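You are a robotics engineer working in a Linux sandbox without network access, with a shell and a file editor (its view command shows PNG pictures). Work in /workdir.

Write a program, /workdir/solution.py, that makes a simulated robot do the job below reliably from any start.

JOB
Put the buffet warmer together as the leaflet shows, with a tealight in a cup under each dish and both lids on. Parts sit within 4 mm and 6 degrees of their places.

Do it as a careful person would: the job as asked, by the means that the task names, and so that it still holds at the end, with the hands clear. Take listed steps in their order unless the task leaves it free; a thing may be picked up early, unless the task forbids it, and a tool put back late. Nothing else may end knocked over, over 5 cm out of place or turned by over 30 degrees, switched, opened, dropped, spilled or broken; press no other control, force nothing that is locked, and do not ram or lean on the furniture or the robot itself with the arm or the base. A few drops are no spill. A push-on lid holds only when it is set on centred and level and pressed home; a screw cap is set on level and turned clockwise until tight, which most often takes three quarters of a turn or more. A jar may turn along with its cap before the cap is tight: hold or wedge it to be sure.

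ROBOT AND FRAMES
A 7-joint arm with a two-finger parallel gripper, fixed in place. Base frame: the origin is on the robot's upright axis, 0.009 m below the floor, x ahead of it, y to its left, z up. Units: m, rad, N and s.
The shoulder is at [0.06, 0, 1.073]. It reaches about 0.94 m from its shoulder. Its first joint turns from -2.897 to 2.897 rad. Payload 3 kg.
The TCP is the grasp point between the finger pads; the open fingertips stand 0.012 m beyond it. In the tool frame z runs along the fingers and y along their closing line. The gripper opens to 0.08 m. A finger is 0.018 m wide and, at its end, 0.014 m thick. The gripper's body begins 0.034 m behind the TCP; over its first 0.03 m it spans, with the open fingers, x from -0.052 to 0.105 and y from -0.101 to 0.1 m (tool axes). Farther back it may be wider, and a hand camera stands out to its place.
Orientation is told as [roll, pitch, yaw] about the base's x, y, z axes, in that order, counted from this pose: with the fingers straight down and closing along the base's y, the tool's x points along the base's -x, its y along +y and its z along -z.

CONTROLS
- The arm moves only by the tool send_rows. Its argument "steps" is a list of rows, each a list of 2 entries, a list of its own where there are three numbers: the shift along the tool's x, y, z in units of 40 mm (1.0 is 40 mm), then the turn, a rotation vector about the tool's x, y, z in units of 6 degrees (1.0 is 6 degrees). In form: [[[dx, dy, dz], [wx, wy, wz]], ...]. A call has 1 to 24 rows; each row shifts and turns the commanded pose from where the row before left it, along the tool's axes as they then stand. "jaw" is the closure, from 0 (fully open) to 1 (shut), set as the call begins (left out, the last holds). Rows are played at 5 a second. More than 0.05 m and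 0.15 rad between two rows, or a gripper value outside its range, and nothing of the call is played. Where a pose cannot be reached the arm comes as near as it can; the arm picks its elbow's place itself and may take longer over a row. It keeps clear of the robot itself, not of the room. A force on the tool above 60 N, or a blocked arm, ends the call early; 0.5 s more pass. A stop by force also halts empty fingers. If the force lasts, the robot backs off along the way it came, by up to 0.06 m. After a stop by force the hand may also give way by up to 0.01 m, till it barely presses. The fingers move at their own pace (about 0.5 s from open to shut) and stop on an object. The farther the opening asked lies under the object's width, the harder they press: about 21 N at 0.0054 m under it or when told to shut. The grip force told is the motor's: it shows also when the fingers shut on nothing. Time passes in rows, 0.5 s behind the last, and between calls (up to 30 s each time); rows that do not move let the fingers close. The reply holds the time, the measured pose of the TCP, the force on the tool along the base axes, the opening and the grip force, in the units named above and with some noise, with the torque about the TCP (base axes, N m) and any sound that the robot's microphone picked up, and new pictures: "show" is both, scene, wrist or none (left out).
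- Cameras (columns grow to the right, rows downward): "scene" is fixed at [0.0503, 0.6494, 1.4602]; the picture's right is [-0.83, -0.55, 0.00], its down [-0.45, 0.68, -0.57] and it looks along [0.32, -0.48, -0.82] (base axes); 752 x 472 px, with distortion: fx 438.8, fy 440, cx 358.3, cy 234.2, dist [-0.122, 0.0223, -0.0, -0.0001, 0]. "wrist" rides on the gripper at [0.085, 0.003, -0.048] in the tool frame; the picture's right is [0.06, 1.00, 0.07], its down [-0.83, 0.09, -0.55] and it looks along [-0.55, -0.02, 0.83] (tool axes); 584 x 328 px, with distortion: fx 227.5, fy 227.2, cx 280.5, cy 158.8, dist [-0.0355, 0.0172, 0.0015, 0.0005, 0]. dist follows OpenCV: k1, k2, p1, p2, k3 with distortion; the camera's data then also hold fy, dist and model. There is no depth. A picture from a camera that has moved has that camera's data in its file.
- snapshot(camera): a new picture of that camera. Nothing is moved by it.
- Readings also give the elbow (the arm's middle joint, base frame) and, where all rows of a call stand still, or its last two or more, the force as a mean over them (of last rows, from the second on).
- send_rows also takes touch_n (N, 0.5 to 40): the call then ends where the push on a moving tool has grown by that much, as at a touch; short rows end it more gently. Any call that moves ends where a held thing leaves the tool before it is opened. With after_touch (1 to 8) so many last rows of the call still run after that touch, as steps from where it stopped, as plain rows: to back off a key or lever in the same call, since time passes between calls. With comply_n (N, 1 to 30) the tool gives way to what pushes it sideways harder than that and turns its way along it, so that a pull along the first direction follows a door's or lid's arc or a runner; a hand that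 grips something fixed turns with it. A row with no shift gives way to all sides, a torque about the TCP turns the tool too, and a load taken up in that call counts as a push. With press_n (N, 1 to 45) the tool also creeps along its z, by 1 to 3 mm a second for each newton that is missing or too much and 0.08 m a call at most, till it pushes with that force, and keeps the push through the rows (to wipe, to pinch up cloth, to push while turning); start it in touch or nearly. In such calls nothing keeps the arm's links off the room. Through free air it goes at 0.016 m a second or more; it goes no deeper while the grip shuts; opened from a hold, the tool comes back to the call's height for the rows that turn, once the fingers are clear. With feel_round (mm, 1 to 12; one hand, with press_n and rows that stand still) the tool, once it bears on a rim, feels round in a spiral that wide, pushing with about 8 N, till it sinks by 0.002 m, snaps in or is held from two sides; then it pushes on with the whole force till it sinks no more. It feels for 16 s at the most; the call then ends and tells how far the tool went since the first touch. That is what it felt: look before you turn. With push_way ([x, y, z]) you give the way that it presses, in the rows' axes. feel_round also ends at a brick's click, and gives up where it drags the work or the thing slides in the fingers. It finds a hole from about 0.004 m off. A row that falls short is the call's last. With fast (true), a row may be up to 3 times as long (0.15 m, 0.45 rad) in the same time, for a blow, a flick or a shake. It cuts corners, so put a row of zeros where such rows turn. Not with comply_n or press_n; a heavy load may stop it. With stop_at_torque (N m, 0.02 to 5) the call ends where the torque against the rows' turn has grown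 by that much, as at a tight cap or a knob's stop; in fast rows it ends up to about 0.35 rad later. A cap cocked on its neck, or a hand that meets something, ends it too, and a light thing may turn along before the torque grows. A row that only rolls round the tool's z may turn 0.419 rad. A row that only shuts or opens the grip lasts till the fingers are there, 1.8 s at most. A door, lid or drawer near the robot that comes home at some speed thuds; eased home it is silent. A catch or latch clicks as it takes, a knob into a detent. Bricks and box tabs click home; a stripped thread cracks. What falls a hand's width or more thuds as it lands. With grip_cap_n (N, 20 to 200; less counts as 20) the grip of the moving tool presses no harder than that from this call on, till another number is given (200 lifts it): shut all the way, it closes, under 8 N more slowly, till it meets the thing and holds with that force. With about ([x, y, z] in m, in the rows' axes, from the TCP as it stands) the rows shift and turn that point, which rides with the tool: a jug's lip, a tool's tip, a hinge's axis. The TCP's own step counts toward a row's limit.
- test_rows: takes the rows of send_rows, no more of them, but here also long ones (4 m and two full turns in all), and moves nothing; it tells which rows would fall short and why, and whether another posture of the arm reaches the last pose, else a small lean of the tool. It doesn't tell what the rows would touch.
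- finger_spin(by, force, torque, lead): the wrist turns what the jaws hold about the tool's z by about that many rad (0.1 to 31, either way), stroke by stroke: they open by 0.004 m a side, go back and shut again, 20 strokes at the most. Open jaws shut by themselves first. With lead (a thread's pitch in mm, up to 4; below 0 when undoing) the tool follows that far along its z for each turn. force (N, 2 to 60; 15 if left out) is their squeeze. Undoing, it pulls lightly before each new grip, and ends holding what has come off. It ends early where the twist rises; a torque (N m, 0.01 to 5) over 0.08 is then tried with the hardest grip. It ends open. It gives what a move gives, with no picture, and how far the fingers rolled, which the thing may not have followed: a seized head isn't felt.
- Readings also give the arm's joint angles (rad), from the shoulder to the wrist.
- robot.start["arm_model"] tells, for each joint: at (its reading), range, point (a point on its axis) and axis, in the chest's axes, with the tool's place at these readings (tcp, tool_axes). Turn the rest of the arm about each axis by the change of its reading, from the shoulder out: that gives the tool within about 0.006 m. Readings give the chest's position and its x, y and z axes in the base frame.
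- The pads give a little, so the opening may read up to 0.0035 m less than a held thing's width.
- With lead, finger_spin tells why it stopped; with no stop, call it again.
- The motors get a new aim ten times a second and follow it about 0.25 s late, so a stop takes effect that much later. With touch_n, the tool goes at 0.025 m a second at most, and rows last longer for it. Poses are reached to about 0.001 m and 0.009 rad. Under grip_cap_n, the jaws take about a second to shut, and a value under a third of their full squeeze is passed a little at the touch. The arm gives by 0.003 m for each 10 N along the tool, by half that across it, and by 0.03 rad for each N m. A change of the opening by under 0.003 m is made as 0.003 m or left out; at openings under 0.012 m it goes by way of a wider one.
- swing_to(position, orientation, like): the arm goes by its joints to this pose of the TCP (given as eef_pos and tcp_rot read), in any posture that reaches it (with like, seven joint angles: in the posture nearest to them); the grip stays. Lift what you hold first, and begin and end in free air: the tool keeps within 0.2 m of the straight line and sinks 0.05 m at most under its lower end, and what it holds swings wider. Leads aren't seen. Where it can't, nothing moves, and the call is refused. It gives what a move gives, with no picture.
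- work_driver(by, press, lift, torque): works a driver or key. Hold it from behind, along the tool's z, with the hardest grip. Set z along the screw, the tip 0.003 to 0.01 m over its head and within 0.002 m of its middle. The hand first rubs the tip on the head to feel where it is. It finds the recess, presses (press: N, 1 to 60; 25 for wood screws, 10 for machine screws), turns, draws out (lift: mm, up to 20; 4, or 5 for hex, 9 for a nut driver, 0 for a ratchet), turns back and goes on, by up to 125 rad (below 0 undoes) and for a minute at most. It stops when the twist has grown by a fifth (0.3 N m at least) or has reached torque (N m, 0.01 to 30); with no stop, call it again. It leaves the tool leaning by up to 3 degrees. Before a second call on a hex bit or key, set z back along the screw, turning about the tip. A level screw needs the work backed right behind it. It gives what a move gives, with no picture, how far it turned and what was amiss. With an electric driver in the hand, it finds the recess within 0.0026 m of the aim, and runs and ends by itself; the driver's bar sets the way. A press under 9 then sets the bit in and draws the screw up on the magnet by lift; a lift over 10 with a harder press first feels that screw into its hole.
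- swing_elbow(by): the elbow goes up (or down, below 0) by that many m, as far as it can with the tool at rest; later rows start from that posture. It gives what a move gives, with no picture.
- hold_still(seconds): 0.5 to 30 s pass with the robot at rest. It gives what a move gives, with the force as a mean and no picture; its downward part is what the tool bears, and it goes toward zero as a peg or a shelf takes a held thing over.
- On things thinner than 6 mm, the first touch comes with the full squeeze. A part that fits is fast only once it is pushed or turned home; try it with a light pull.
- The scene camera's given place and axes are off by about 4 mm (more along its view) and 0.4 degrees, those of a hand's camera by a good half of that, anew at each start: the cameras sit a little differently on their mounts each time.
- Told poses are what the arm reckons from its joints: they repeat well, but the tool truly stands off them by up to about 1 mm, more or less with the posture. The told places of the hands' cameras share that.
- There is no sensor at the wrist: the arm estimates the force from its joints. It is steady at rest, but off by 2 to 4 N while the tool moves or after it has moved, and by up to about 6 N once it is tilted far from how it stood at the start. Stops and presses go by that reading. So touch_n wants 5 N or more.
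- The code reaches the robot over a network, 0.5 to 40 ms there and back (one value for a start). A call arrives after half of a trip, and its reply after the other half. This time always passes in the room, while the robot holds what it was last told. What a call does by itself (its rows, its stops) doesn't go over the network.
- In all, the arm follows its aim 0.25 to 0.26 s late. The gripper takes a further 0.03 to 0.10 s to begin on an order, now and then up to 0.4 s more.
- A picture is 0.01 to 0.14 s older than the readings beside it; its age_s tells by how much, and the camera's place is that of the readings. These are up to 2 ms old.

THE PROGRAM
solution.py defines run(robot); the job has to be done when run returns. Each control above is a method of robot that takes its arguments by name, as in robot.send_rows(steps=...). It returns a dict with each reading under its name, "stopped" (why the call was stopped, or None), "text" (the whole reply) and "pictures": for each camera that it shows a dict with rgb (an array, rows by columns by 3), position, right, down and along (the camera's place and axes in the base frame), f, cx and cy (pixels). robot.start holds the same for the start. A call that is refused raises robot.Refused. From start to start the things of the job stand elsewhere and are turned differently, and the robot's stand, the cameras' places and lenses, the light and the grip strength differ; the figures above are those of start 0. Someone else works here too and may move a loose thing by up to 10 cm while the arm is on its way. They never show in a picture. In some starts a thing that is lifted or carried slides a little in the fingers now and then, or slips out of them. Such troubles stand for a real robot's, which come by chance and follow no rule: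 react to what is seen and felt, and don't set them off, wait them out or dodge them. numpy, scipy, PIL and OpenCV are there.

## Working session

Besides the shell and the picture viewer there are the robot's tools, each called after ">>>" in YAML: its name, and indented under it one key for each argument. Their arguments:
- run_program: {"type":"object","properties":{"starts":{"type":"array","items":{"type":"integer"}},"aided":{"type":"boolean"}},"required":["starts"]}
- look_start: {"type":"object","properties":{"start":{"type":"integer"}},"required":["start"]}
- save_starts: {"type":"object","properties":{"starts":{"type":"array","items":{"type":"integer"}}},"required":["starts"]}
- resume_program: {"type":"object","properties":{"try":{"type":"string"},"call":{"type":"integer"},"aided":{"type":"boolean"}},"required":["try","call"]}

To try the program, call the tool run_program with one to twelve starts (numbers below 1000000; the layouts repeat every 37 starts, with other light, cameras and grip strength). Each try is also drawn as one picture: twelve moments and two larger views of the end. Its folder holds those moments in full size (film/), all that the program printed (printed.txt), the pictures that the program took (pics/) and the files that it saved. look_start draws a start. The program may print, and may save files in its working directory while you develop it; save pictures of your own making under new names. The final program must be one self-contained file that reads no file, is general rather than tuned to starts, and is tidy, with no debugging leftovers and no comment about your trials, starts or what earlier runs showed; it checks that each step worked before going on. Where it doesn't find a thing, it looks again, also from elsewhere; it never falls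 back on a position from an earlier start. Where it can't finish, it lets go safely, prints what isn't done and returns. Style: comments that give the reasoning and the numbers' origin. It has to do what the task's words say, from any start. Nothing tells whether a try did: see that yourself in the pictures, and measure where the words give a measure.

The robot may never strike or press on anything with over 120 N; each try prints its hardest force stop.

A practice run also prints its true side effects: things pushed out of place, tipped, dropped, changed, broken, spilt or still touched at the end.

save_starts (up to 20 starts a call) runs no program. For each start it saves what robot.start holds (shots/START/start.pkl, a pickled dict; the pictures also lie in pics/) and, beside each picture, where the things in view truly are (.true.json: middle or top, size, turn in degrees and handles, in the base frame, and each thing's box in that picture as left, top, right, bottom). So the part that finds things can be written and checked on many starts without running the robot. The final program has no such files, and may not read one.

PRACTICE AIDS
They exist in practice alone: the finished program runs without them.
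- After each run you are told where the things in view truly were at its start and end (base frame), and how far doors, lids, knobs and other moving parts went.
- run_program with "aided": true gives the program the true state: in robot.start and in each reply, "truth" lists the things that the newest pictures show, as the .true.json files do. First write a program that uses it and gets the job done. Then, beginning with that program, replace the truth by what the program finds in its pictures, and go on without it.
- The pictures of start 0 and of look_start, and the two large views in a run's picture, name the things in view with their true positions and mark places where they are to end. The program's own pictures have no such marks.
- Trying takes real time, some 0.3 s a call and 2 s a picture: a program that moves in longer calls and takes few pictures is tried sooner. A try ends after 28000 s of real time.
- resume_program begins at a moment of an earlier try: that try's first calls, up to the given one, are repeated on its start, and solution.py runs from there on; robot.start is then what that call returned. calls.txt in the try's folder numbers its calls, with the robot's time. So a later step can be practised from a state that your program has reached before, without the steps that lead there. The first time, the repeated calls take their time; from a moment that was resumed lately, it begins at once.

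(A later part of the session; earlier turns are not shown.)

```bash
cd /workdir/dev; cat src/50_plan.py
```

```text
# ---------------------------------------------------------------- planning

# The leaflet's steps. `places` are the seats in the carrier's frame (mm), `entry` is how far a
# part sinks into its seat, and `ledge` how high above its foot the fingertips have to stay to
# clear the carrier by 2 mm: fingers that rest on it would drag it along as they open.
Step = namedtuple("Step", "name count carrier places yaw entry ledge")
STEPS = {step.name: step for step in (
    Step("cup", 2, "base", ((57, 0, 9), (-57, 0, 9)), 0, 4, 5),
    Step("tealight", 2, "cup", ((0, 0, 3.8),), 0, 12, 13),
    Step("panel", 2, "base", ((122, 0, 8.7), (-122, 0, 8.7)), np.pi / 2, 18, 20),
    Step("frame", 1, "base", ((0, 0, 107.2),), 0, 10, 0),
    Step("dish", 2, "frame", ((57, 0, -44.6), (-57, 0, -44.6)), 0, 47, 49),
    Step("lid", 2, "dish", ((0, 0, 43.7),), 0, 6, 8),
)}

# The hand's body stays over the height of the boards everywhere, and a load over that of the holders.
BOARD, HOLDERS = 8 * MM, 24 * MM

# `hand` is the tool's pose in the part's frame.
Grip = namedtuple("Grip", "hand width opening cost")
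# `tilt` is the turn from upright with which the part arrives, if one move cannot quite right it.
Plan = namedtuple("Plan", "part grip seat tilt cost")
TILT_COST = 8       # per radian; a cost of 1 stands for a tight or awkward, but workable move


class Seat(namedtuple("Seat", "carrier place")):
    """A place on a carrier. It moves with that, but is always taken to be level."""

    @property
    def pose(self):
        return upright(self.carrier.pose.p, self.carrier.pose.yaw) @ self.place


def finger_boxes(opening):
    """Lower and upper corners of boxes around a finger, in tool axes with y taken unsigned."""
    boxes = [((-9, 0, -4), (9, 14, 12)), ((-10, 8, -10), (10, 18, -4)),
             ((-10, 12, -16), (10, 22, -10)), ((-11, 12, -34), (11, 26, -16))]
    return np.array(boxes) * MM + opening / 2 * Y


def body_boxes(camera):
    """The gripper's body in three tiers, the wrist, the block on its back, the stalk and the camera."""
    fixed = [((-21, 0, -50), (21, 102, -34)), ((-26, 0, -70), (26, 102, -50)),
             ((-32, 0, -105), (32, 102, -70)), ((-46, 0, -250), (46, 46, -102)),
             ((-52, 0, -84), (-30, 16, -44)), ((30, 0, -95), (80, 10, -62))]
    housing = np.array([((-10, 0, -30), (12, 21, 4)), ((12, 0, -30), (23, 21, -5))])
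    return np.vstack([np.array(fixed) * MM, housing * MM + camera * (1, 0, 1)])


def distances(points, hand, boxes):
    """How near the points come to each of these boxes of the hand."""
    local = hand.inv() @ points
    local[:, 1] = np.abs(local[:, 1])
    gaps = np.maximum(boxes[:, 0] - local[:, None], local[:, None] - boxes[:, 1])
    return norm(np.maximum(gaps, 0)).min(0, initial=1.0)


def tightness(gaps):
    """A cost for small gaps beside the fingers; steep under 2.5 mm, which sight and arm may use up."""
    return shortfall(gaps.min(), 0.5 * MM, 6 * MM) + sum(2 * shortfall(gap, 0.5 * MM, 2.5 * MM) for gap in gaps)


def hull_points(boxes):
    """Points on the lower faces of these boxes, on both sides of the hand."""
    points = np.vstack([lattice(np.linspace(a[0], b[0], 4), np.linspace(a[1], b[1], 4), b[2])
                        for a, b in boxes / MM])
    return np.vstack([points, points * (1, -1, 1)])


def tip_points(opening):
    reach = opening / 2 + 14 * MM
    return np.array(list(product((-9 * MM, 9 * MM), (-reach, 0, reach), (12 * MM,))))


def holds(name):
    """Where a part can be held: the fingertips' place (mm), the hand's yaw, the width and a cost."""
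    around, both = np.radians(np.arange(0, 360, 10)), (0, np.pi)

    def across(width, *depths):
        # The pads are 18 mm wide, so they still cover the diameter from 6 mm off it.
        return [(off * heading(yaw) + z * Z, yaw, width, cost + abs(off) / 12)
                for yaw, off, (z, cost) in product(around, (0, -6, 6), depths)]

    if name == "cup":           # as deep as the surface under it allows, or else by its wall
        walls = [(22.5 * heading(yaw + side + np.pi / 2) + 5 * Z, yaw, 4.5, 0.7) for yaw in around for side in both]
        return across(48, (2.5, 0)) + walls
    if name == "tealight":      # the tips must stay above the cup's rim, so it falls the last 4 mm
        return across(38, (10, 0), (15, 1.5))
    if name == "lid":
        return [((0, 0, 18), yaw, 23, 0) for yaw in around]
    if name == "panel":         # between the tabs; less deep where the other panel stands close
        return [((x, 0, z), yaw, 3, cost + abs(x) / 20) for yaw in both for x in (0, -10, 10)
                for z, cost in ((69, 0), (76, 0.1), (82, 0.4), (86, 1))]
    if name == "frame":         # across a handle, where the pads bear its weight without twisting
        return [((x, 0, 6), yaw + np.pi / 2, 8, 0) for yaw in both for x in (-136, 136)]
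    # A dish is pinched across its rim, which is 13 mm wide with the wall.
    rims = [(48, 0, np.pi / 2), (-48, 0, np.pi / 2), (0, 56.5, 0), (0, -56.5, 0)]
    return [((x, y, 41.5), yaw + along, 13, abs(y) / 200) for yaw in both for x, y, along in rims]


def standing_grips(part):
    """Leaning gains reach or room but costs accuracy."""
    for (tips, yaw, width, cost), lean in product(holds(part.name), np.radians(np.arange(-40, 41, 5))):
        centre = (np.array(tips) * part.scale + (12 * np.cos(lean) + 9 * abs(np.sin(lean))) * Z) * MM
        yield hand_pose(centre, yaw, lean), width, cost + 2.5 * abs(lean)


def tab_grips(part):
    """A fallen panel is wider than the jaws, so the pads' corners take it across a tab.

    With the hand leaning out over the tab by 45 degrees, as much the other way stands it up.
    """
    face = np.copysign(1, part.pose.R[2, 1]) * Y
    shoulder = Pose(PANEL[2] * MM * part.scale * Z, np.column_stack([Z, np.cross(face, Z), face]))
    pad = lattice(np.linspace(-9, 9, 73), 0, np.linspace(0, 12, 49))
    for side, yaw, out in product((-1, 1), (0, np.pi), np.radians((50, 45, 40, 35, 30, 0, -20, -40))):
        hand = hand_pose(side * TAB[0] * MM * part.scale * Y, yaw, -out * np.cos(yaw))
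        # The pads just touch what it lies on, and stay a millimetre from its body.
        hand = hand.shifted(-((hand @ pad)[:, 2].min() + (PANEL[1] + 0.3) * MM) * Z)
        low = (hand @ pad)[(hand @ pad)[:, 2] < (PANEL[1] + 1) * MM]
        yield shoulder @ hand.shifted((1.2 * MM - low[:, 0].min()) * X), 2 * TAB[1], 1.5


def tilts(part, hand):
    """The turns from upright with which a part can arrive in this grip, the smallest first.

    Low over a seat, the hand can lean 40 degrees toward its camera and 64 the other way.
    """
    lean = np.arctan2(-hand.R[2, 0], -hand.R[2, 2])
    limits = np.radians((40, 35, 30, 20, 0))
    rests = set(lean - np.clip(lean, -1.6 * limits, limits)) if is_overturned(part) else [0]
    return [rest * hand.R[:, 1] for rest in sorted(rests, key=abs)]


def is_overturned(part):
    return not part.shape.period and part.pose.tilt > 0.7


def righting_grips(part):
    """Grips across a level diameter of an overturned cup or tealight, about which the hand turns it."""
    axis, lowest = part.pose.R[:, 2], part.skin()[:, 2].min()
    for yaw, lean in product(np.radians(np.arange(0, 360, 10)), np.radians(np.arange(-60, 41, 5))):
        hand = hand_pose(part.middle(), yaw, lean)
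        skew = hand.R[:, 1] @ axis
        if abs(skew) < 0.15:
            hand = hand.turned(skew * np.cross(axis, hand.R[:, 1])) @ Pose(-7 * MM * Z)
            sunk = lowest + 1.5 * MM - (hand @ tip_points(0))[:, 2].min()
            hand = part.pose.inv() @ hand.shifted(max(0, sunk) * Z)
            yield hand, np.ptp(part.shape.skin[:, 0]) / MM, TILT_COST * norm(tilts(part, hand)[0])


def grips(part):
    """All grips of a part, the plainest first, each with the jaws 14 or 6 mm wider than the part."""
    ways = list(righting_grips(part) if is_overturned(part) else standing_grips(part))
    if part.name == "panel" and part.pose.tilt > 0.5:
        ways += tab_grips(part)
    return sorted((Grip(hand, width * MM * part.scale, (width * part.scale + spare) * MM, cost + (14 - spare) / 20)
                   for hand, width, cost in ways for spare in (14, 6)), key=lambda grip: grip.cost)


def release(part, hand, width, tilt):
    """Where, counted from its seat, a part has to be let go because it or the fingertips can go no lower."""
    pose = Pose().turned(tilt, part.pose.inv() @ part.middle())
    fall = max(-part.moved_to(pose).skin()[:, 2].min(), 0,
               STEPS[part.name].ledge * MM * part.scale - (pose @ hand @ tip_points(width))[:, 2].min())
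    if part.name != "dish":
        return pose.shifted(fall * Z)
    # Swinging out of the pinch, a dish would jolt the frame sideways; so its far rim rests first.
    out = unit(hand.p * (1, 1, 0)).round()
    near_rim, far_rim = ((side * out * FLANGE[:3] + FLANGE[3] * Z) * MM * part.scale for side in (1, -1))
    return Pose().turned(np.cross(out, Z) * fall / norm(near_rim - far_rim), far_rim)


class Planner:
    """Chooses grips and heights of travel that keep the hand clear of all but the part in question."""

    def __init__(self, scene, part=None):
        self.arm, self.table = scene.arm, scene.table
        obstacles = scene.others(part) + scene.fixtures
        self.points = np.vstack([other.skin() for other in obstacles] + [np.zeros((0, 3))])
        self.plates = [(other.pose.inv(), np.array(half[:3]) * MM * other.scale) for other in obstacles
                       for name, half in (("base", BASE_HALF), ("board", BOARD_HALF)) if other.name == name]
        self.body = body_boxes(self.arm.camera)
        self.hull = hull_points(self.body)

    def headroom(self, points):
        """How high the points are over the table, or over a plate that they come within 2 mm of."""
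        ground = np.full(len(points), self.table)
        for into, size in self.plates:
            ground[(np.abs(into @ points)[:, :2] < size[:2] + 2 * MM).all(1)] = self.table + size[2]
        return (points[:, 2] - ground).min()

    def cost(self, hand, opening, bound, fingers_up=0.0):
        """How tight and awkward a pose of the hand is. The count is given up at the bound."""
        near = self.points[norm(self.points - hand @ (-0.1 * Z)) < 0.17]
        terms = (
            lambda: 0.06 * (self.arm.spin(hand) - bearing(hand.p - self.arm.shoulder)) ** 2,
            lambda: 3 * shortfall(self.headroom(hand @ tip_points(opening)), -2 * MM, 1.5 * MM),
            lambda: 2 * shortfall((hand @ self.hull)[:, 2].min() - self.table - BOARD, 1.5 * MM, 20 * MM),
            lambda: 2 * shortfall(distances(near, hand, self.body).min(), 2 * MM, 12 * MM),
            lambda: tightness(distances(near, hand.shifted(fingers_up * Z), finger_boxes(opening))),
            lambda: self.arm.strain(hand))
        total = 0.0
        for term in terms:
            total += term()
            if total >= bound:
                return np.inf
        return total

    def best(self, part, seats, tried=(), bound=np.inf):
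        """The cheapest way to take the part and put it on one of the seats, if any; unlike those tried."""
        best = None
        period = part.shape.period or np.pi / 6
        seats = [Seat(carrier, place @ upright((0, 0, 0), yaw))
                 for carrier, place in seats for yaw in np.arange(0, 6.28, period)]
        for grip in grips(part):
            if grip.cost >= bound:
                break
            hand = part.pose @ grip.hand
            # A tilted part is best taken across its level diameter.
            cost = grip.cost + 2 * abs(hand.R[2, 1])
            cost += sum(norm(hand.p - old.p) < 0.015 and abs(hand.R[:, 1] @ old.R[:, 1]) > 0.8 for old in tried)
            cost += self.cost(hand, grip.opening, bound - cost)
            if cost < bound and not seats:
                best, bound = Plan(part, grip, None, None, cost), cost
            options = tilts(part, grip.hand) if cost < bound else []
            for tilt in options:
                landing = release(part, grip.hand, grip.width, tilt) @ grip.hand
                for seat in seats:
                    total = cost + TILT_COST * (norm(tilt) - norm(options[0]))
                    total += self.cost(seat.pose @ landing, grip.width + 10 * MM, bound - total, 7 * MM)
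                    if total < bound and self.can_carry(hand, seat.pose @ landing):
                        best, bound = Plan(part, grip, seat, tilt, total), total
        return best

    def lay_byes(self, panel, board, seats):
        """Free places on the board from which a panel that lies there could be stood up in a seat."""
        costs = {}
        for y, yaw in product((-65, 0, 65), np.radians(np.arange(0, 360, 30))):
            middle = upright(np.array([0, y, BOARD_HALF[2] + PANEL[1]]) * MM * board.scale, yaw)
            place = Seat(board, middle @ Pose(TAB[2] / 2 * MM * panel.scale * Y, turn(np.pi / 2 * X)))
            laid = panel.moved_to(place.pose)
            if self.plan_view.query(laid.skin()[:, :2])[0].min() > 8 * MM:
                plan = self.best(laid, seats, bound=min(costs.values(), default=np.inf) + 1)
                if plan:
                    costs[place] = plan.cost
        return [place for place, cost in costs.items() if cost < min(costs.values()) + 1]

    def can_carry(self, a, b):
        height = max(a.p[2], b.p[2]) + 0.1
        way = self.arm.between(a.at_height(height), b.at_height(height), 0.1, 0.4)
        return all(self.arm.strain(pose) < np.inf for pose in way)

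    def travel_height(self, a, b, load=np.zeros((0, 3))):
        """The least height of the tool at which it and its load pass 25 mm over everything."""
        riders = np.vstack([self.hull, tip_points(self.arm.opening), load])
        height = self.table
        for pose in [a] + self.arm.between(a, b, 0.02, 0.1):
            points = pose @ riders
            under = np.full(len(points), self.table + HOLDERS)
            pairs = cKDTree(points[:, :2]).sparse_distance_matrix(self.plan_view, 0.03, output_type="ndarray")
            np.maximum.at(under, pairs["i"], self.points[pairs["j"], 2])
            height = max(height, np.max(under - points[:, 2]) + pose.p[2] + 25 * MM)
        return height

    @cached_property
    def plan_view(self):
        return cKDTree(self.points[:, :2])
```

```bash
cd /workdir/dev; cat src/60_scene.py
```

```text
# ------------------------------------------------------------ keeping track

# Large parts come first, since they hide small ones and rule out look-alikes.
KIT = {"base": 1, "frame": 1, "panel": 2, "dish": 2, "lid": 2, "tealight": 2, "cup": 2}
# How they may lean (rad): with one side up on a board, by about its thickness in their own radius.
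LEANS = {"base": (0,), "frame": (0, 0.05), "panel": (0, 0.07), "dish": (0, 0.11), "lid": (0, 0.11),
         "tealight": (0, 0.2, 0.4), "cup": (0, 0.17, 0.33)}
# After a fall, large parts may be propped up on others, and small ones lie any way round.
PROPPED = (0, 0.12, 0.24, 0.36, 0.48)
TUMBLED = np.pi * np.array((0, 14, 7, 1, 13, 2, 12, 6, 8, 5, 9, 3, 11, 4, 10)) / 14
ON_TABLE = (0, 0.003, 0.006, 0.009)     # heights of a foot, from the table's up to a board's
USUAL_TABLE = 0.74      # where the search for the table's height begins

# A part that is there shows 0.7 to 0.95 of its edges. Clutter bears out about 0.4.
PLAINLY, SEEN, GONE = 0.74, 0.55, 0.42

# Doubts for `fit`, in a part's own axes: one that is free, one that lies level, and one that can
# only have slid a little. The panels can lean 2.4 degrees, which shifts the frame by 4.5 mm.
FREE = np.repeat([4 * MM, 0.1], 3)
LEVEL = np.array([0.01, 0.01, 0.01, 0.001, 0.001, 0.05])
SLID = np.array([1.5 * MM, 1.5 * MM, 0.05 * MM, 2e-4, 2e-4, 0.01])
SWAYED = np.array([5 * MM, 1.5 * MM, 0.05 * MM, 2e-4, 2e-4, 0.01])
LEANING = np.array([1 * MM, 0.5 * MM, 0.05 * MM, 0.05, 2e-4, 0.005])
IN_SEAT = {"base": SLID, "cup": SLID, "tealight": SLID, "panel": LEANING, "frame": SWAYED, "dish": SLID, "lid": SLID}


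class Scene:
    """Knows where the parts are, and moves the camera about to find out."""

    def __init__(self, arm):
        self.arm = arm
        self.mount = Mount(3 * MM, 0.005)
        self.base = None
        self.loose = []
        self.placed = []        # the base, and what has been seen to sit in its seat
        self.fixtures = []      # the panels' board with its holders, and the leaflet
        self.table = USUAL_TABLE
        self.scale = 0.96
        self.slant = 0.0        # added to the yaw of every look, so that a second try sees other sides

    @property
    def parts(self):
        return self.placed + self.loose

    def others(self, part):
        return [other for other in self.parts if other is not part]

    def missing(self, name):
        return KIT[name] - sum(part.name == name for part in self.parts)

    def picture(self):
        self.arm.play([], 2, show="wrist")
        fingers = [Part("finger", self.arm.pose @ upright(side * self.arm.opening / 2 * Y, yaw))
                   for side, yaw in ((1, 0), (-1, np.pi))]
        return View(self.arm.reply["pictures"]["wrist"], self.mount, fingers)

    def travel(self, goal, held=None):
        """Go up, across and down. A load is carried low, so that it has not far to fall."""
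        arm = self.arm
        load = arm.pose.inv() @ held.skin() if held else np.zeros((0, 3))
        height = Planner(self, held).travel_height(arm.pose, goal, load)
        # The empty hand also stays over anything that may have been moved: panels stand 0.12 m tall.
        height = max(height, 0 if held else self.table + 0.16)
        pace = dict(stride=0.025, twist=0.09) if held else {}
        for pose in (arm.pose, goal):
            arm.go(pose.at_height(max(height, pose.p[2])), **pace)
        if not held:
            arm.unwind()
        if goal.p[2] < height:
            arm.go(goal, touch_n=8)

    def look(self, target, yaw, height=0.19, back=0.5, lean=0.0, over=0.16):
        """A picture from `height` above the target and `back` times that short of it.

        The wish gives way to the arm's reach, and the tool stays `over` the table.
        """
        out = bearing(target - self.arm.shoulder)
        hand = hand_pose(target, out + np.clip(wrap(yaw - out - 0.8) + 0.8 + self.slant, -1.6, 3.2), lean)
        eye = target + height * (Z - back * heading(self.arm.spin(hand)))
        hand = hand.shifted(eye - hand @ self.arm.camera)
        hand = hand.at_height(max(hand.p[2], self.table + over))
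        for _ in range(20):
            if self.arm.strain(hand) < 0.5:
                break
            # The arm works best about 0.6 m from its axis.
            offset = (hand.p - self.arm.shoulder) * (1, 1, 0)
            hand = hand.shifted(0.015 * unit(offset) * np.sign(0.6 - norm(offset)))
        clear = Planner(self).travel_height(hand, hand)
        self.travel(hand.at_height(max(hand.p[2], clear)))
        return self.picture()

    def shift(self, part, motion):
        """Move a part together with all that it carries."""
        part.pose = motion @ part.pose
        for rider in self.placed:
            if rider.seat and rider.seat.carrier is part:
                self.shift(rider, motion)

    def track(self, part, views, doubt=FREE):
        """Follow a part from where it is thought to be. Returns its support, None if it is hidden."""
        pose, share = locate(part, views, self.others(part), doubt)
        if share and share > SEEN:
            self.shift(part, pose @ part.pose.inv())
        return share

    def confirm(self, part, views, doubt=FREE):
        return (self.track(part, views, doubt) or 0) > SEEN

    def review(self, views, spot, least=GONE):
        """Follow all parts near a spot. Forget and return those whose place is plainly empty."""
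        gone = []
        framed = any(part.name == "frame" for part in self.placed)
        for part in self.parts:
            # Once the frame is on, the base and the panels are mostly hidden, and held fast.
            if norm((part.pose.p - spot)[:2]) < (0.3 if part in self.placed else 0.15):
                share = self.track(part, views, IN_SEAT[part.name] if part in self.placed else FREE)
                if share is not None and share < least and not (framed and part.name in ("base", "panel")):
                    gone.append(part)
        for part in gone:
            self.forget(part)
        return gone

    def forget(self, part):
        for group in (self.placed, self.loose):
            if part in group:
                group.remove(part)
        for rider in [rider for rider in self.placed if rider.seat and rider.seat.carrier is part]:
            self.forget(rider)

    def is_possible(self, part):
        """A part can be neither in the table nor in another part; only a tealight goes into a cup."""
        skin, middle = part.skin(), part.middle()[None]
        for other in self.others(part):
            if other.name == part.name and norm(other.middle() - middle) < 12 * MM:
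                return False
            if (part.name, other.name) != ("tealight", "cup") and other.blocks(middle, middle, MM):
                return False
            if other.name not in ("dish", "cup") and other.blocks(skin, skin, -1.5 * MM).mean() > 0.15:
                return False
        return skin[:, 2].min() > self.table - 5 * MM

    def refine(self, part, views):
        """Fit a guess to the views. Returns whether it is worth keeping."""
        fit([part], views, self.parts, FREE)
        if (support(part, views, self.parts) or 0) < GONE or not self.is_possible(part):
            return False
        part.pose, _ = locate(part, views, self.parts, FREE)
        return True

    def search(self, name, volume, leans, heights=ON_TABLE, lying=False):
        """Add the missing parts of a kind that stand out in the volume and that its views bear out.

        A plain match is taken at once, a poorer one only after all the leans have been tried.
        """
        guesses = []
        for lean in leans:
            if self.missing(name):
                new = volume.candidates(name, self.scale, stances(name, lean, lying), heights, 10)
                guesses += [(score, part) for score, part in new if self.refine(part, volume.views)]
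            # Each find changes what hides the other guesses and what they are seen against.
            for _ in range(self.missing(name)):
                rated = [(score, support(part, volume.views, self.parts) or 0, part)
                         for score, part in guesses if part not in self.parts and self.is_possible(part)]
                score, share, part = max(rated, key=lambda entry: sum(entry[:2]), default=(0, 0, None))
                # Clutter may do well by one of the two measures, but not by both.
                if share > (SEEN if lean == leans[-1] else PLAINLY) and score + share > 1.12:
                    self.add(part)

    def add(self, part):
        if part.name == "base":
            self.base, self.placed = part, [part]
        else:
            self.loose.append(part)

    def search_table(self, volume):
        """Search for parts that stand on the table, on a board, or aslant over a board's edge."""
        for name in KIT:
            self.search(name, volume, LEANS[name])

    def search_fallen(self, volume, thorough):
        """Search for parts in the likeliest ways to end a fall, or in all, even on top of the warmer."""
        self.search("panel", volume, PROPPED if thorough else PROPPED[:2], lying=True)
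        for name in ("tealight", "cup"):
            self.search(name, volume, TUMBLED if thorough else TUMBLED[:3], np.arange(0, 0.04, 0.003))
        if thorough:
            self.search("panel", volume, PROPPED, np.arange(0.015, 0.04, 0.006), lying=True)
            self.search("panel", volume, np.arange(0, 0.7, 0.1), np.arange(0, 0.03, 0.006))
            for name in ("frame", "dish", "lid"):
                self.search(name, volume, PROPPED, np.arange(0, 0.135, 0.006))

    def find_fixtures(self, volume):
        """Note what else the hand has to keep clear of. These plain outlines match to 0.75 and more."""
        self.fixtures = [Part("holders", part.pose, part.scale) for part in self.loose if part.name == "panel"]
        for name, scale, height in (("board", self.scale, 0), ("leaflet", 1, 3 * MM)):
            rated = []
            for score, part in volume.candidates(name, scale, stances(name), [height], 15):
                fit([part], volume.views, self.parts, LEVEL * (1, 1, 0.1, 1, 1, 1), (9, 7, 5, 4, 3, 2))
                share = support(part, volume.views, self.parts) or 0
                if share > 0.65 and score + share > 1.3:
                    rated.append((score + share, part))
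            if rated:
                self.fixtures.append(max(rated, key=lambda entry: entry[0])[1])

    def base_guesses(self):
        """Rough places of the base: first from the fixed camera, then from a sweep of the hand's."""
        def best_in(view, count):
            volume = Volume([view], upright(self.arm.shoulder).at_height(USUAL_TABLE), (1, 1), 5 * MM)
            # In one view, height and size cannot be told apart; only the place counts here.
            for score, part in volume.candidates("base", self.scale, stances("base", cell=5 * MM),
                                                 (-0.04, -0.02, 0, 0.02, 0.04), count):
                ray = part.pose.p - view.pose.p
                if score > 0.45:
                    yield upright(view.pose.p + ray * (USUAL_TABLE - view.pose.p[2]) / ray[2], part.pose.yaw)

        yield from best_in(View(self.arm.robot.start["pictures"]["scene"], Mount(4 * MM, 0.007)), 1)
        for way in (0.7, 0, -0.7, -1.4, 1.4, 2.1):
            self.travel(hand_pose(self.arm.shoulder + 0.45 * heading(way), way))
            yield from best_in(self.picture(), 1)

    def overview(self, base, over=0.16):
        """Views of the base and of both its sides. Turning and leaning the hand shows how the camera sits."""
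        out = bearing(base.p - self.arm.shoulder)
        out += wrap(base.yaw + np.pi / 2 - out, np.pi)
        middle = upright(base.p, out)
        # ahead of the base, to its left, the hand's yaw, the camera's height, the hand's lean
        stations = ((-0.15, 0.36, 3.0, 0.3, 0), (-0.08, 0.36, 0, 0.33, 0), (0, 0.35, -1.5, 0.33, 0),
                    (0, 0, -1.5, 0.25, 0.25), (-0.08, 0, 0, 0.33, 0), (0, 0, 0, 0.27, -0.35),
                    (-0.08, -0.33, 0, 0.33, 0), (0, -0.33, 1.5, 0.33, 0), (-0.1, -0.3, 3.0, 0.3, 0),
                    (-0.05, 0, 3.0, 0.27, 0), (0, 0, 1.5, 0.25, 0.25))
        return [self.look(middle @ (ahead, left, 0), out + yaw, height, 0.5 + 0.7 * lean, lean, over)
                for ahead, left, yaw, height, lean in stations]

    def whole_table(self, views):
        return Volume(views, upright(self.base.pose.p, self.base.pose.yaw), (0.7, 0.35))

    def survey(self):
        """Find the base, calibrate the camera on it and find the other parts beside it."""
        for guess in self.base_guesses():
            views = self.overview(guess)
            (_, base), = Volume(views, guess, (0.22, 0.16)).candidates(
                "base", self.scale, stances("base"), np.arange(-0.04, 0.04, 0.003), 1)
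            fit([base], views, [], LEVEL, (9, 8, 7, 6, 5, 5, 4, 4, 3, 3, 2, 1.5), calibrate=True)
            if (support(base, views, []) or 0) > 0.65:
                self.add(base)
                self.table, self.scale = base.pose.p[2], base.scale
                self.search_table(self.whole_table(views))
                large = [part for part in self.parts if part.shape.period]
                fit(large, views, self.parts, np.r_[LEVEL, np.tile(FREE, len(large) - 1)], calibrate=True)
                self.table, self.scale = base.pose.p[2], base.scale
                for part in self.parts:
                    part.scale = self.scale
                self.find_fixtures(self.whole_table(views))
                return
            self.mount.error = np.zeros(6)
        raise Setback("the warmer's base is nowhere to be seen")

    def take_stock(self, spot):
        """After a surprise: look all round the spot, and then farther, for whatever has moved."""
        spot = np.r_[spot[:2], self.table]
        out = bearing(spot - self.arm.shoulder)
        views = [self.look(spot, out + yaw, 0.29, 0.45, over=0.23) for yaw in (-1.5, 0, 1.5, 3.0)]
        self.review(views, spot, SEEN)
        volume = Volume(views, upright(spot), (0.22, 0.22))
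        self.search_table(volume)
        self.search_fallen(volume, thorough=True)
        if any(map(self.missing, KIT)):
            volume = self.whole_table(views + self.overview(self.base.pose, 0.23))
            self.search_table(volume)
            self.search_fallen(volume, thorough=False)
```

```bash
cd /workdir/dev; cat src/70_job.py; cat x_log.py
```

```text
# ---------------------------------------------------------------- building

MOST_SETBACKS = 20

# How far a part may sit off its grip, along and about the tool's axes. Flat pads leave it free
# only in their own plane; the frame and a dish also sag in their pinch, and a knob may roll.
IN_HAND = {name: np.array([2 * MM, 0.3 * MM, 2 * MM, 0.003, 0.04, 0.001]) for name in STEPS}
IN_HAND["frame"] = np.array([2 * MM, 0.3 * MM, 2 * MM, 0.04, 0.04, 0.001])
IN_HAND["dish"] = np.array([2 * MM, 0.5 * MM, 2 * MM, 0.06, 0.04, 0.001])
IN_HAND["lid"] = np.array([2 * MM, 0.5 * MM, 2 * MM, 0.02, 0.04, 0.04])
DISH_SAG = np.radians(2)

# Should a part catch on its seat's edge, it is aimed this much to each side in turn.
ASIDES = MM * np.array([(0, 0, 0), (0, 0, 0), (0, 1.5, 0), (0, -1.5, 0), (1.5, 0, 0), (-1.5, 0, 0)])


def offset(part, seat):
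    return part.middle() - part.moved_to(seat.pose).middle()


def is_sunk(part, seat):
    """Is the part down in its seat, well within the 4 mm and 6 degrees asked, but for leaning panels?"""
    off = offset(part, seat)
    play = 9 * MM if part.name in ("panel", "frame") else 3.2 * MM
    askew = abs(wrap(part.pose.yaw - seat.pose.yaw, np.pi)) if part.shape.period else 0
    # A part that hangs on a rim or a tab stands at least 4 mm higher at one side.
    uneven = np.ptp(part.shape.skin[:, :2] @ part.pose.R[2, :2])
    return norm(off[:2]) < play and abs(off[2]) < 2.5 * MM and askew < 0.06 and uneven < 3 * MM and part.pose.tilt < 0.1


def leans(part):
    """A panel stands by itself up to 1.7 degrees; beyond, it rests on its channel and takes the frame along."""
    if part.name == "panel":
        return part.pose.tilt > np.radians(1)
    return norm(offset(part, part.seat)[:2]) > 2.2 * MM


class Builder:
    """Takes the leaflet's steps in their order, and repeats one until it is seen to have worked."""

    def __init__(self, robot):
        self.arm = Arm(robot)
        self.scene = Scene(self.arm)
        self.tried = []         # grips that have failed in this step
        self.spot = None        # where the work is, and so where to look after a setback
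        self.held = None        # the part in the fingers,
        self.hold = None        # its pose in the tool's frame
        self.origin = None      # and the pose that it was taken from

    def lacking(self):
        """The steps that are still open, each with its number of parts."""
        names = [part.name for part in self.scene.placed]
        return {name: step.count - names.count(name) for name, step in STEPS.items()
                if names.count(name) < step.count}

    def free_seats(self, name):
        step, placed = STEPS[name], self.scene.placed
        seats = [Seat(carrier, upright(np.array(place) * MM * carrier.scale, step.yaw))
                 for carrier in placed if carrier.name == step.carrier for place in step.places]
        return [seat for seat in seats
                if not any(part.name == name and norm(offset(part, seat)) < 0.02 for part in placed)]

    def accept(self, part):
        """Count a loose part as placed if it sits in one of the free seats."""
        part.seat = next((seat for seat in self.free_seats(part.name) if is_sunk(part, seat)), None)
        if part.seat:
            self.scene.loose.remove(part)
            self.scene.placed.append(part)
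            self.tried = []
        return bool(part.seat)

    def plan(self, name, parts, seats):
        """The best move of one of these parts to a seat. A fallen panel may have to go by way of its board."""
        best = None
        for part in parts:
            best = Planner(self.scene, part).best(part, seats, self.tried, best.cost if best else np.inf) or best
        for part, board in product(parts, self.scene.fixtures):
            if not best and seats and (part.name, board.name) == ("panel", "board"):
                planner = Planner(self.scene, part)
                places = planner.lay_byes(part, board, seats)
                best = places and planner.best(part, places, self.tried)
        if not best:
            raise Setback(f"no {name} is in sight and within reach")
        return best

    def examine(self, part, yaw, last=False):
        """Measure a part and its neighbours from close by: along `yaw`, first or `last`, and from the side."""
        arm, scene = self.arm, self.scene
        self.spot = part.middle()
        aside = yaw - np.copysign(1.4, yaw - bearing(self.spot - arm.shoulder) - 0.8)
        scene.travel(arm.pose.at_height(max(arm.pose.p[2], scene.table + 0.17)))
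        arm.grip(FULL_OPENING)
        views = [scene.look(self.spot, way) for way in ((aside, yaw) if last else (yaw, aside))]
        for gone in scene.review(views, self.spot):
            self.spot = gone.middle()
            raise Setback(f"a {gone.name} is not where it should be")
        if not scene.confirm(part, views):
            raise Setback(f"the {part.name} cannot be made out")

    def grasp(self, plan):
        arm, scene = self.arm, self.scene
        part, grip = plan.part, plan.grip
        arm.grip(grip.opening)
        # The last look is taken with the fingertips 25 mm over the part.
        rise = part.skin()[:, 2].max() - (part.pose @ grip.hand).p[2] + 37 * MM
        scene.travel((part.pose @ grip.hand).shifted(rise * Z))
        share = scene.track(part, [scene.picture()], SLID)
        if share is not None and share < GONE:
            raise Setback(f"the {part.name} has been moved")
        hand = part.pose @ grip.hand
        self.tried.append(hand)
        up = unit(Z - hand.R[:, 1] * hand.R[2, 1])
        near = hand.shifted((rise - 20 * MM) * up)
        arm.go(near, touch_n=8)
        arm.settle(near, near.p)
        arm.move(hand, stride=0.003, touch_n=6)
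        if norm(arm.pose.p - hand.p) > 4 * MM:
            raise Setback(f"the hand met something on its way to the {part.name}")
        # A tealight is wax in thin foil; the rest is steel.
        arm.grip(0, 6, grip_cap_n=25 if part.name == "tealight" else 60)
        if not 0.6 * grip.width < arm.opening < grip.width + 4 * MM:
            arm.grip(grip.opening)
            raise Setback(f"the fingers missed the {part.name}")
        # The pads centre the part and turn it square to themselves; other errors stay.
        error = hand.inv() @ arm.pose
        self.hold = (grip.hand @ Pose(error.p * (1, 0, 1), turn(rotvec(error.R) * Y))).inv()
        self.held, self.origin, arm.load_width = part, arm.pose @ self.hold, arm.opening

    def see_hold(self):
        """Measure how the held part sits in the fingers. Returns the view."""
        arm, scene, part = self.arm, self.scene, self.held
        view = scene.picture()
        arm.check_hold()
        part.pose = arm.pose @ self.hold
        depth = part.skin()[:, 2].max() - (arm.pose @ tip_points(0))[:, 2].min()
        pose, share = locate(part, [view], scene.others(part), IN_HAND[part.name], arm.pose,
                             np.arange(3 * MM, depth, 1.5 * MM))
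        self.share=share
        if share and share > SEEN:
            part.pose, self.hold = pose, arm.pose.inv() @ pose
        return view

    def lift(self):
        self.arm.go(self.arm.pose.shifted(25 * MM * Z), stride=0.006)

    def pick_up(self, plan):
        self.grasp(plan)
        self.lift()
        if plan.part.name == "dish":
            self.hold = self.hold.turned(np.copysign(DISH_SAG, self.hold.p[1]) * X, np.zeros(3))
        self.see_hold()
        if norm(self.hold.inv().p - plan.grip.hand.p) > 7 * MM:
            raise Setback(f"the {plan.part.name} has slid too far to be carried")

    def carry(self, goal):
        """Take the held part to 25 mm over where it would begin to sink into a seat at the goal."""
        part = self.held
        part.pose = self.arm.pose @ self.hold
        hand = goal.shifted((STEPS[part.name].entry * part.scale + 25) * MM * Z) @ self.hold.inv()
        if norm((goal.p - part.pose.p)[:2]) < 12 * MM:
            self.arm.go(hand, stride=0.006)
        else:
            self.scene.travel(hand, part)

    def sight_in(self, seat):
        """See the held part and what it goes onto in one picture, so that the camera's errors cancel."""
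        view, carrier = self.see_hold(), seat.carrier
        # A dish goes wherever the frame sways.
        for part in (carrier.seat.carrier, carrier) if carrier.name == "dish" else (carrier,):
            share = self.scene.track(part, [view], IN_SEAT[part.name])
            if share is not None and share < GONE:
                self.spot = part.middle()
                raise Setback(f"the {part.name} is not where it was")

    def aim(self, plan):
        return plan.seat.pose @ release(self.held, self.hold.inv(), self.arm.opening, plan.tilt)

    def lower(self, goal):
        """Lower the held part gently toward the goal, until it is there or touches something."""
        arm, part = self.arm, self.held
        depth = (STEPS[part.name].entry * part.scale + 4) * MM
        over = goal.shifted(depth * Z)
        arm.move(over @ self.hold.inv(), touch_n=8)
        arm.settle(over @ self.hold.inv(), over.p)
        arm.check_hold()
        # Half a millimetre too deep presses with under 2 N. A stop comes 0.25 s late, so slowly.
        down = goal.p - (arm.pose @ self.hold).p - 0.5 * MM * Z
        if arm.move(arm.pose.shifted(down), stride=max(1.5 * MM, depth / 22), touch_n=6):
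            arm.move(arm.pose.shifted(MM * Z))
        arm.check_hold()

    def is_down(self, goal):
        """A part that has caught on an edge is 4 mm and more too high."""
        return (self.arm.pose @ self.hold).p[2] - goal.p[2] < 3.2 * MM

    def let_go(self):
        """Open just enough to be clear of the part, and rise slowly until the fingers are past it."""
        arm = self.arm
        self.held.pose = arm.pose @ self.hold
        self.held, arm.load_width = None, 0
        arm.grip(arm.opening + 10 * MM, 4)
        arm.move(arm.pose.shifted(0.04 * Z), stride=0.01)

    def set_down(self, plan):
        part, seat = plan.part, plan.seat
        for aside in ASIDES:
            self.carry(self.aim(plan))
            self.sight_in(seat)
            self.lower(self.aim(plan) @ Pose(aside))
            # The far end of the frame can pry the fingers apart before a touch is felt.
            if part.name == "frame" and self.is_down(self.aim(plan)):
                self.sight_in(seat)
            # A part that is only half righted is laid on its seat, where it cannot roll away.
            if norm(plan.tilt) > 0.7:
                return self.let_go()
            if self.is_down(self.aim(plan)):
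                self.let_go()
                part.pose = seat.pose
                return
            self.lift()
        raise Setback(f"the {part.name} does not go into its seat")

    def put_back(self):
        for aside in ASIDES[1:]:
            self.carry(self.origin)
            self.lower(self.origin @ Pose(aside))
            if self.is_down(self.origin):
                break
        self.let_go()

    def add_one(self, name):
        arm, scene = self.arm, self.scene
        loose = [part for part in scene.loose if part.name == name]
        part, grip, *_ = self.plan(name, loose, self.free_seats(name))
        self.examine(part, arm.spin(part.pose @ grip.hand), last=True)
        if self.accept(part):
            return
        plan = self.plan(name, [part], self.free_seats(name))
        self.pick_up(plan)
        self.set_down(plan)
        self.examine(part, arm.spin(arm.pose))
        if not self.accept(part):
            raise Setback(f"the {name} does not yet sit right")

    def straighten(self):
        """Stand leaning panels upright: each by itself, or both by the frame once that is on."""
        arm, placed = self.arm, self.scene.placed
        top = [part for part in placed if part.name == "frame"] or [part for part in placed if part.name == "panel"]
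        for part in filter(leans, top * 2):
            plan = self.plan(part.name, [part], [])
            self.examine(part, arm.spin(part.pose @ plan.grip.hand), last=True)
            if leans(part):
                self.grasp(plan)
                goal = part.seat.pose
                goal = goal.turned(np.pi * round((part.pose.yaw - goal.yaw) / np.pi) * Z).at_height(self.origin.p[2])
                arm.settle(goal @ self.hold.inv(), (goal @ self.hold.inv()).p)
                self.let_go()
                self.examine(part, arm.spin(arm.pose))

    def withdraw(self):
        """Put back what is held, and rise clear of everything."""
        arm = self.arm
        try:
            if self.held:
                arm.check_hold()
                self.put_back()
        except Setback:
            self.held.pose = arm.pose @ self.hold
            self.spot = self.held.middle()
            if not arm.has_lost_load():
                arm.move(arm.pose.at_height(self.scene.table + 14 * MM), stride=0.003, touch_n=6)
                self.let_go()
            self.held, arm.load_width = None, 0
        arm.move(arm.pose.at_height(max(arm.pose.p[2], self.scene.table + 0.23)), stride=0.015)
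        arm.grip(FULL_OPENING)

    def build(self):
        for attempt in range(MOST_SETBACKS):
            # Steps of the golden angle never repeat a view.
            self.scene.slant = 0.6 * np.sin(2.4 * attempt)
            try:
                if self.spot is None:
                    self.scene.survey()
                    self.spot = self.scene.base.middle()
                else:
                    self.withdraw()
                    self.scene.take_stock(self.spot)
                # What has not been found cannot be kept clear of. Low parts may turn up later.
                for name in filter(self.scene.missing, KIT if attempt < 2 else ["panel"]):
                    raise Setback(f"a {name} has not been found")
                self.straighten()
                while self.lacking():
                    self.add_one(next(iter(self.lacking())))
                    self.straighten()
                return
            except (Setback, self.arm.robot.Refused) as why:
                print(f"Setback: {why}.")
        raise Setback("there were too many setbacks")


def run(robot):
    builder = Builder(robot)
    try:
        builder.build()
        print("The buffet warmer is complete.")
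    except (Setback, robot.Refused) as why:
        left = ", ".join(f"{count} x {name}" for name, count in builder.lacking().items())
        print(f"Stopped, because {why}. Not done: {left or 'setting the top straight'}.")
    builder.withdraw()

# ---- dev logging
import sys,pickle,time,traceback
np.set_printoptions(suppress=True,linewidth=200,precision=4)
NAMES={'warmer base':'base','top frame':'frame','side panel':'panel','burner cup':'cup','tealight':'tealight','small steel dish':'dish','small steel lid':'lid'}
LOG=[]; EV=[]; TXT=[]
def note(*a): TXT.append('%3d '%(len(LOG)-1)+' '.join(str(x) for x in a))
def strip(r): return {**r,'pictures':{k:{a:b for a,b in p.items() if a!='rgb'} for k,p in r.get('pictures',{}).items()}}
def mm(v): return (np.asarray(v)*1000).round(1).tolist()
def dump(p): return (p.name,p.pose.p,p.pose.R,p.scale)
def vs_truth(p):
    T=[t for t in (LOG[-1][2].get('truth') or []) if NAMES.get(t['name'])==p.name]
    if not T: return ''
    t=min(T,key=lambda t:norm(t['centre']-p.middle())); return 'err %s tilt %.1f/%d'%(mm(p.middle()-t['centre']),np.degrees(p.pose.tilt),t['tilt'])
class Spy:
    def __init__(s,r): s.r=r; s.start=r.start; s.Refused=r.Refused; LOG.append(('start',{},strip(r.start)))
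    def __getattr__(s,n):
        def f(**k):
            r=getattr(s.r,n)(**k); LOG.append((n,k,strip(r)))
            if r['stopped'] or n!='send_rows': note('  ',n,(r['stopped'] or '')[:70],r['eef_pos'],r['contact_force'],r['gripper_width'])
            return r
        return f
def wrap_method(cls,name):
    def deco(f):
        old=getattr(cls,name); setattr(cls,name,lambda s,*a,**k:f(old,s,*a,**k))
    return deco
@wrap_method(Scene,'picture')
def _(old,s):
    v=old(s); v.n=len(LOG)-1; return v
@wrap_method(Scene,'track')
def _(old,s,p,V,*a,**k):
    b=dump(p); sh=old(s,p,V,*a,**k); EV.append(('track',[v.n for v in V],b,dump(p),[dump(q) for q in s.others(p)],s.mount.error,a,sh))
    if sh is not None and (sys._getframe(2).f_code.co_name!='review' or sh<.65 or norm(p.pose.p-b[1])>.002): note('track',p.name,len(V),'%.2f'%sh,mm(p.pose.p-b[1]),vs_truth(p))
    return sh
@wrap_method(Scene,'survey')
def _(old,s):
    old(s); EV.append(('survey',[0],dump(s.base),dump(s.base),[dump(q) for q in s.loose],s.mount.error)); note('survey',mm(s.mount.error),'scale %.4f table %.4f'%(s.scale,s.table),[n for n in KIT if s.missing(n)])
@wrap_method(Scene,'take_stock')
def _(old,s,*a):
    note('STOCK'); EV.append(('stock',len(LOG),a,[dump(q) for q in s.placed],[dump(q) for q in s.loose],s.mount.error)); K=s.parts; t=time.process_time(); old(s,*a); note('stock: missing',[n for n in KIT if s.missing(n)],[(p.name,vs_truth(p)) for p in s.parts if p not in K],'%.0fs'%(time.process_time()-t))
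@wrap_method(Builder,'grasp')
def _(old,s,plan,*a):
    h=plan.part.pose@plan.grip.hand
    note('PICK',plan.part.name,'cost %.2f'%plan.cost,mm(plan.grip.hand.p),'lean',np.degrees(split_turn(plan.grip.hand.R)[1]).round(),'q',s.arm.posture(h)[0].round(2),plan.seat and (plan.seat.carrier.name,round(np.degrees(norm(plan.tilt))))); r=old(s,plan,*a); note('  held',s.arm.opening,s.arm.reply['grasp_force'],s.arm.joints); return r
@wrap_method(Builder,'see_hold')
def _(old,s,*a):
    p=s.held; b=s.hold; r=old(s,*a); d=s.hold@b.inv(); EV.append(('hand',[len(LOG)-1],dump(p.moved_to(s.arm.pose@b)),dump(p),[dump(q) for q in s.scene.others(p)],s.scene.mount.error))
    note('  in hand',p.name,s.share and round(s.share,2),mm(d.p),np.degrees(rotvec(d.R)).round(1),'foot',mm(s.hold.p-b.p),s.arm.opening,vs_truth(p),'before',vs_truth(p.moved_to(s.arm.pose@b))); return r
@wrap_method(Builder,'accept')
def _(old,s,p):
    for seat in s.free_seats(p.name):
        seat=seat.pose
        if norm(seat.p-p.pose.p)<.03: note('  seat',p.name,mm(seat.R.T@(p.middle()-p.moved_to(seat).middle())),'tilt %.1f yaw %.1f'%(np.degrees(p.pose.tilt),np.degrees(wrap(p.pose.yaw-seat.yaw,np.pi))))
    return old(s,p)
@wrap_method(Builder,'is_down')
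def _(old,s,g):
    r=old(s,g); note('  down',r,mm((s.arm.pose@s.hold).p-g.p),s.arm.force); return r
_run=run; _print=print
def print(*a): note(*a); _print(len(LOG)-1,*a)
def judge(spy):
    T=spy.send_rows(steps=[STILL],show='both').get('truth')
    if not T: return
    B=[t for l in LOG for t in l[2].get('truth') or [] if t['name']=='warmer base'][-1]
    b=upright([*B['centre'][:2],B['foot_top_z'][0]],np.radians(B['yaw'])); sc=[t['size'][0]/.28 for l in LOG for t in l[2].get('truth') or [] if t['name']=='top frame'][0]
    out=[]
    for nm,x in (('cup',57),('tealight',57),('panel',122),('frame',0),('dish',57),('lid',57)):
        for l in LOG[::-1]:
            ts=[t for t in l[2].get('truth') or [] if NAMES.get(t['name'])==nm]
            if len(ts)>=KIT[nm]: break
        ds=[((b.inv()@t['centre'])*1000,t['tilt']) for t in ts]
        out.append(nm[0]+' '+' '.join('%.0f,%.0f,z%.0f'%(d[0]-np.sign(d[0])*x*sc,d[1],d[2]/sc)+('t%d'%tl if tl else '') for d,tl in ds))
    print('|'.join(out))
def run(robot):
    t=time.process_time(); spy=Spy(robot)
    try: _run(spy); judge(spy)
    except Exception: _print(traceback.format_exc()[-700:])
    note('cpu',time.process_time()-t); pickle.dump((LOG,EV),open('log.pkl','wb')); open('notes.txt','w').write('\n'.join(TXT)+'\n')
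```

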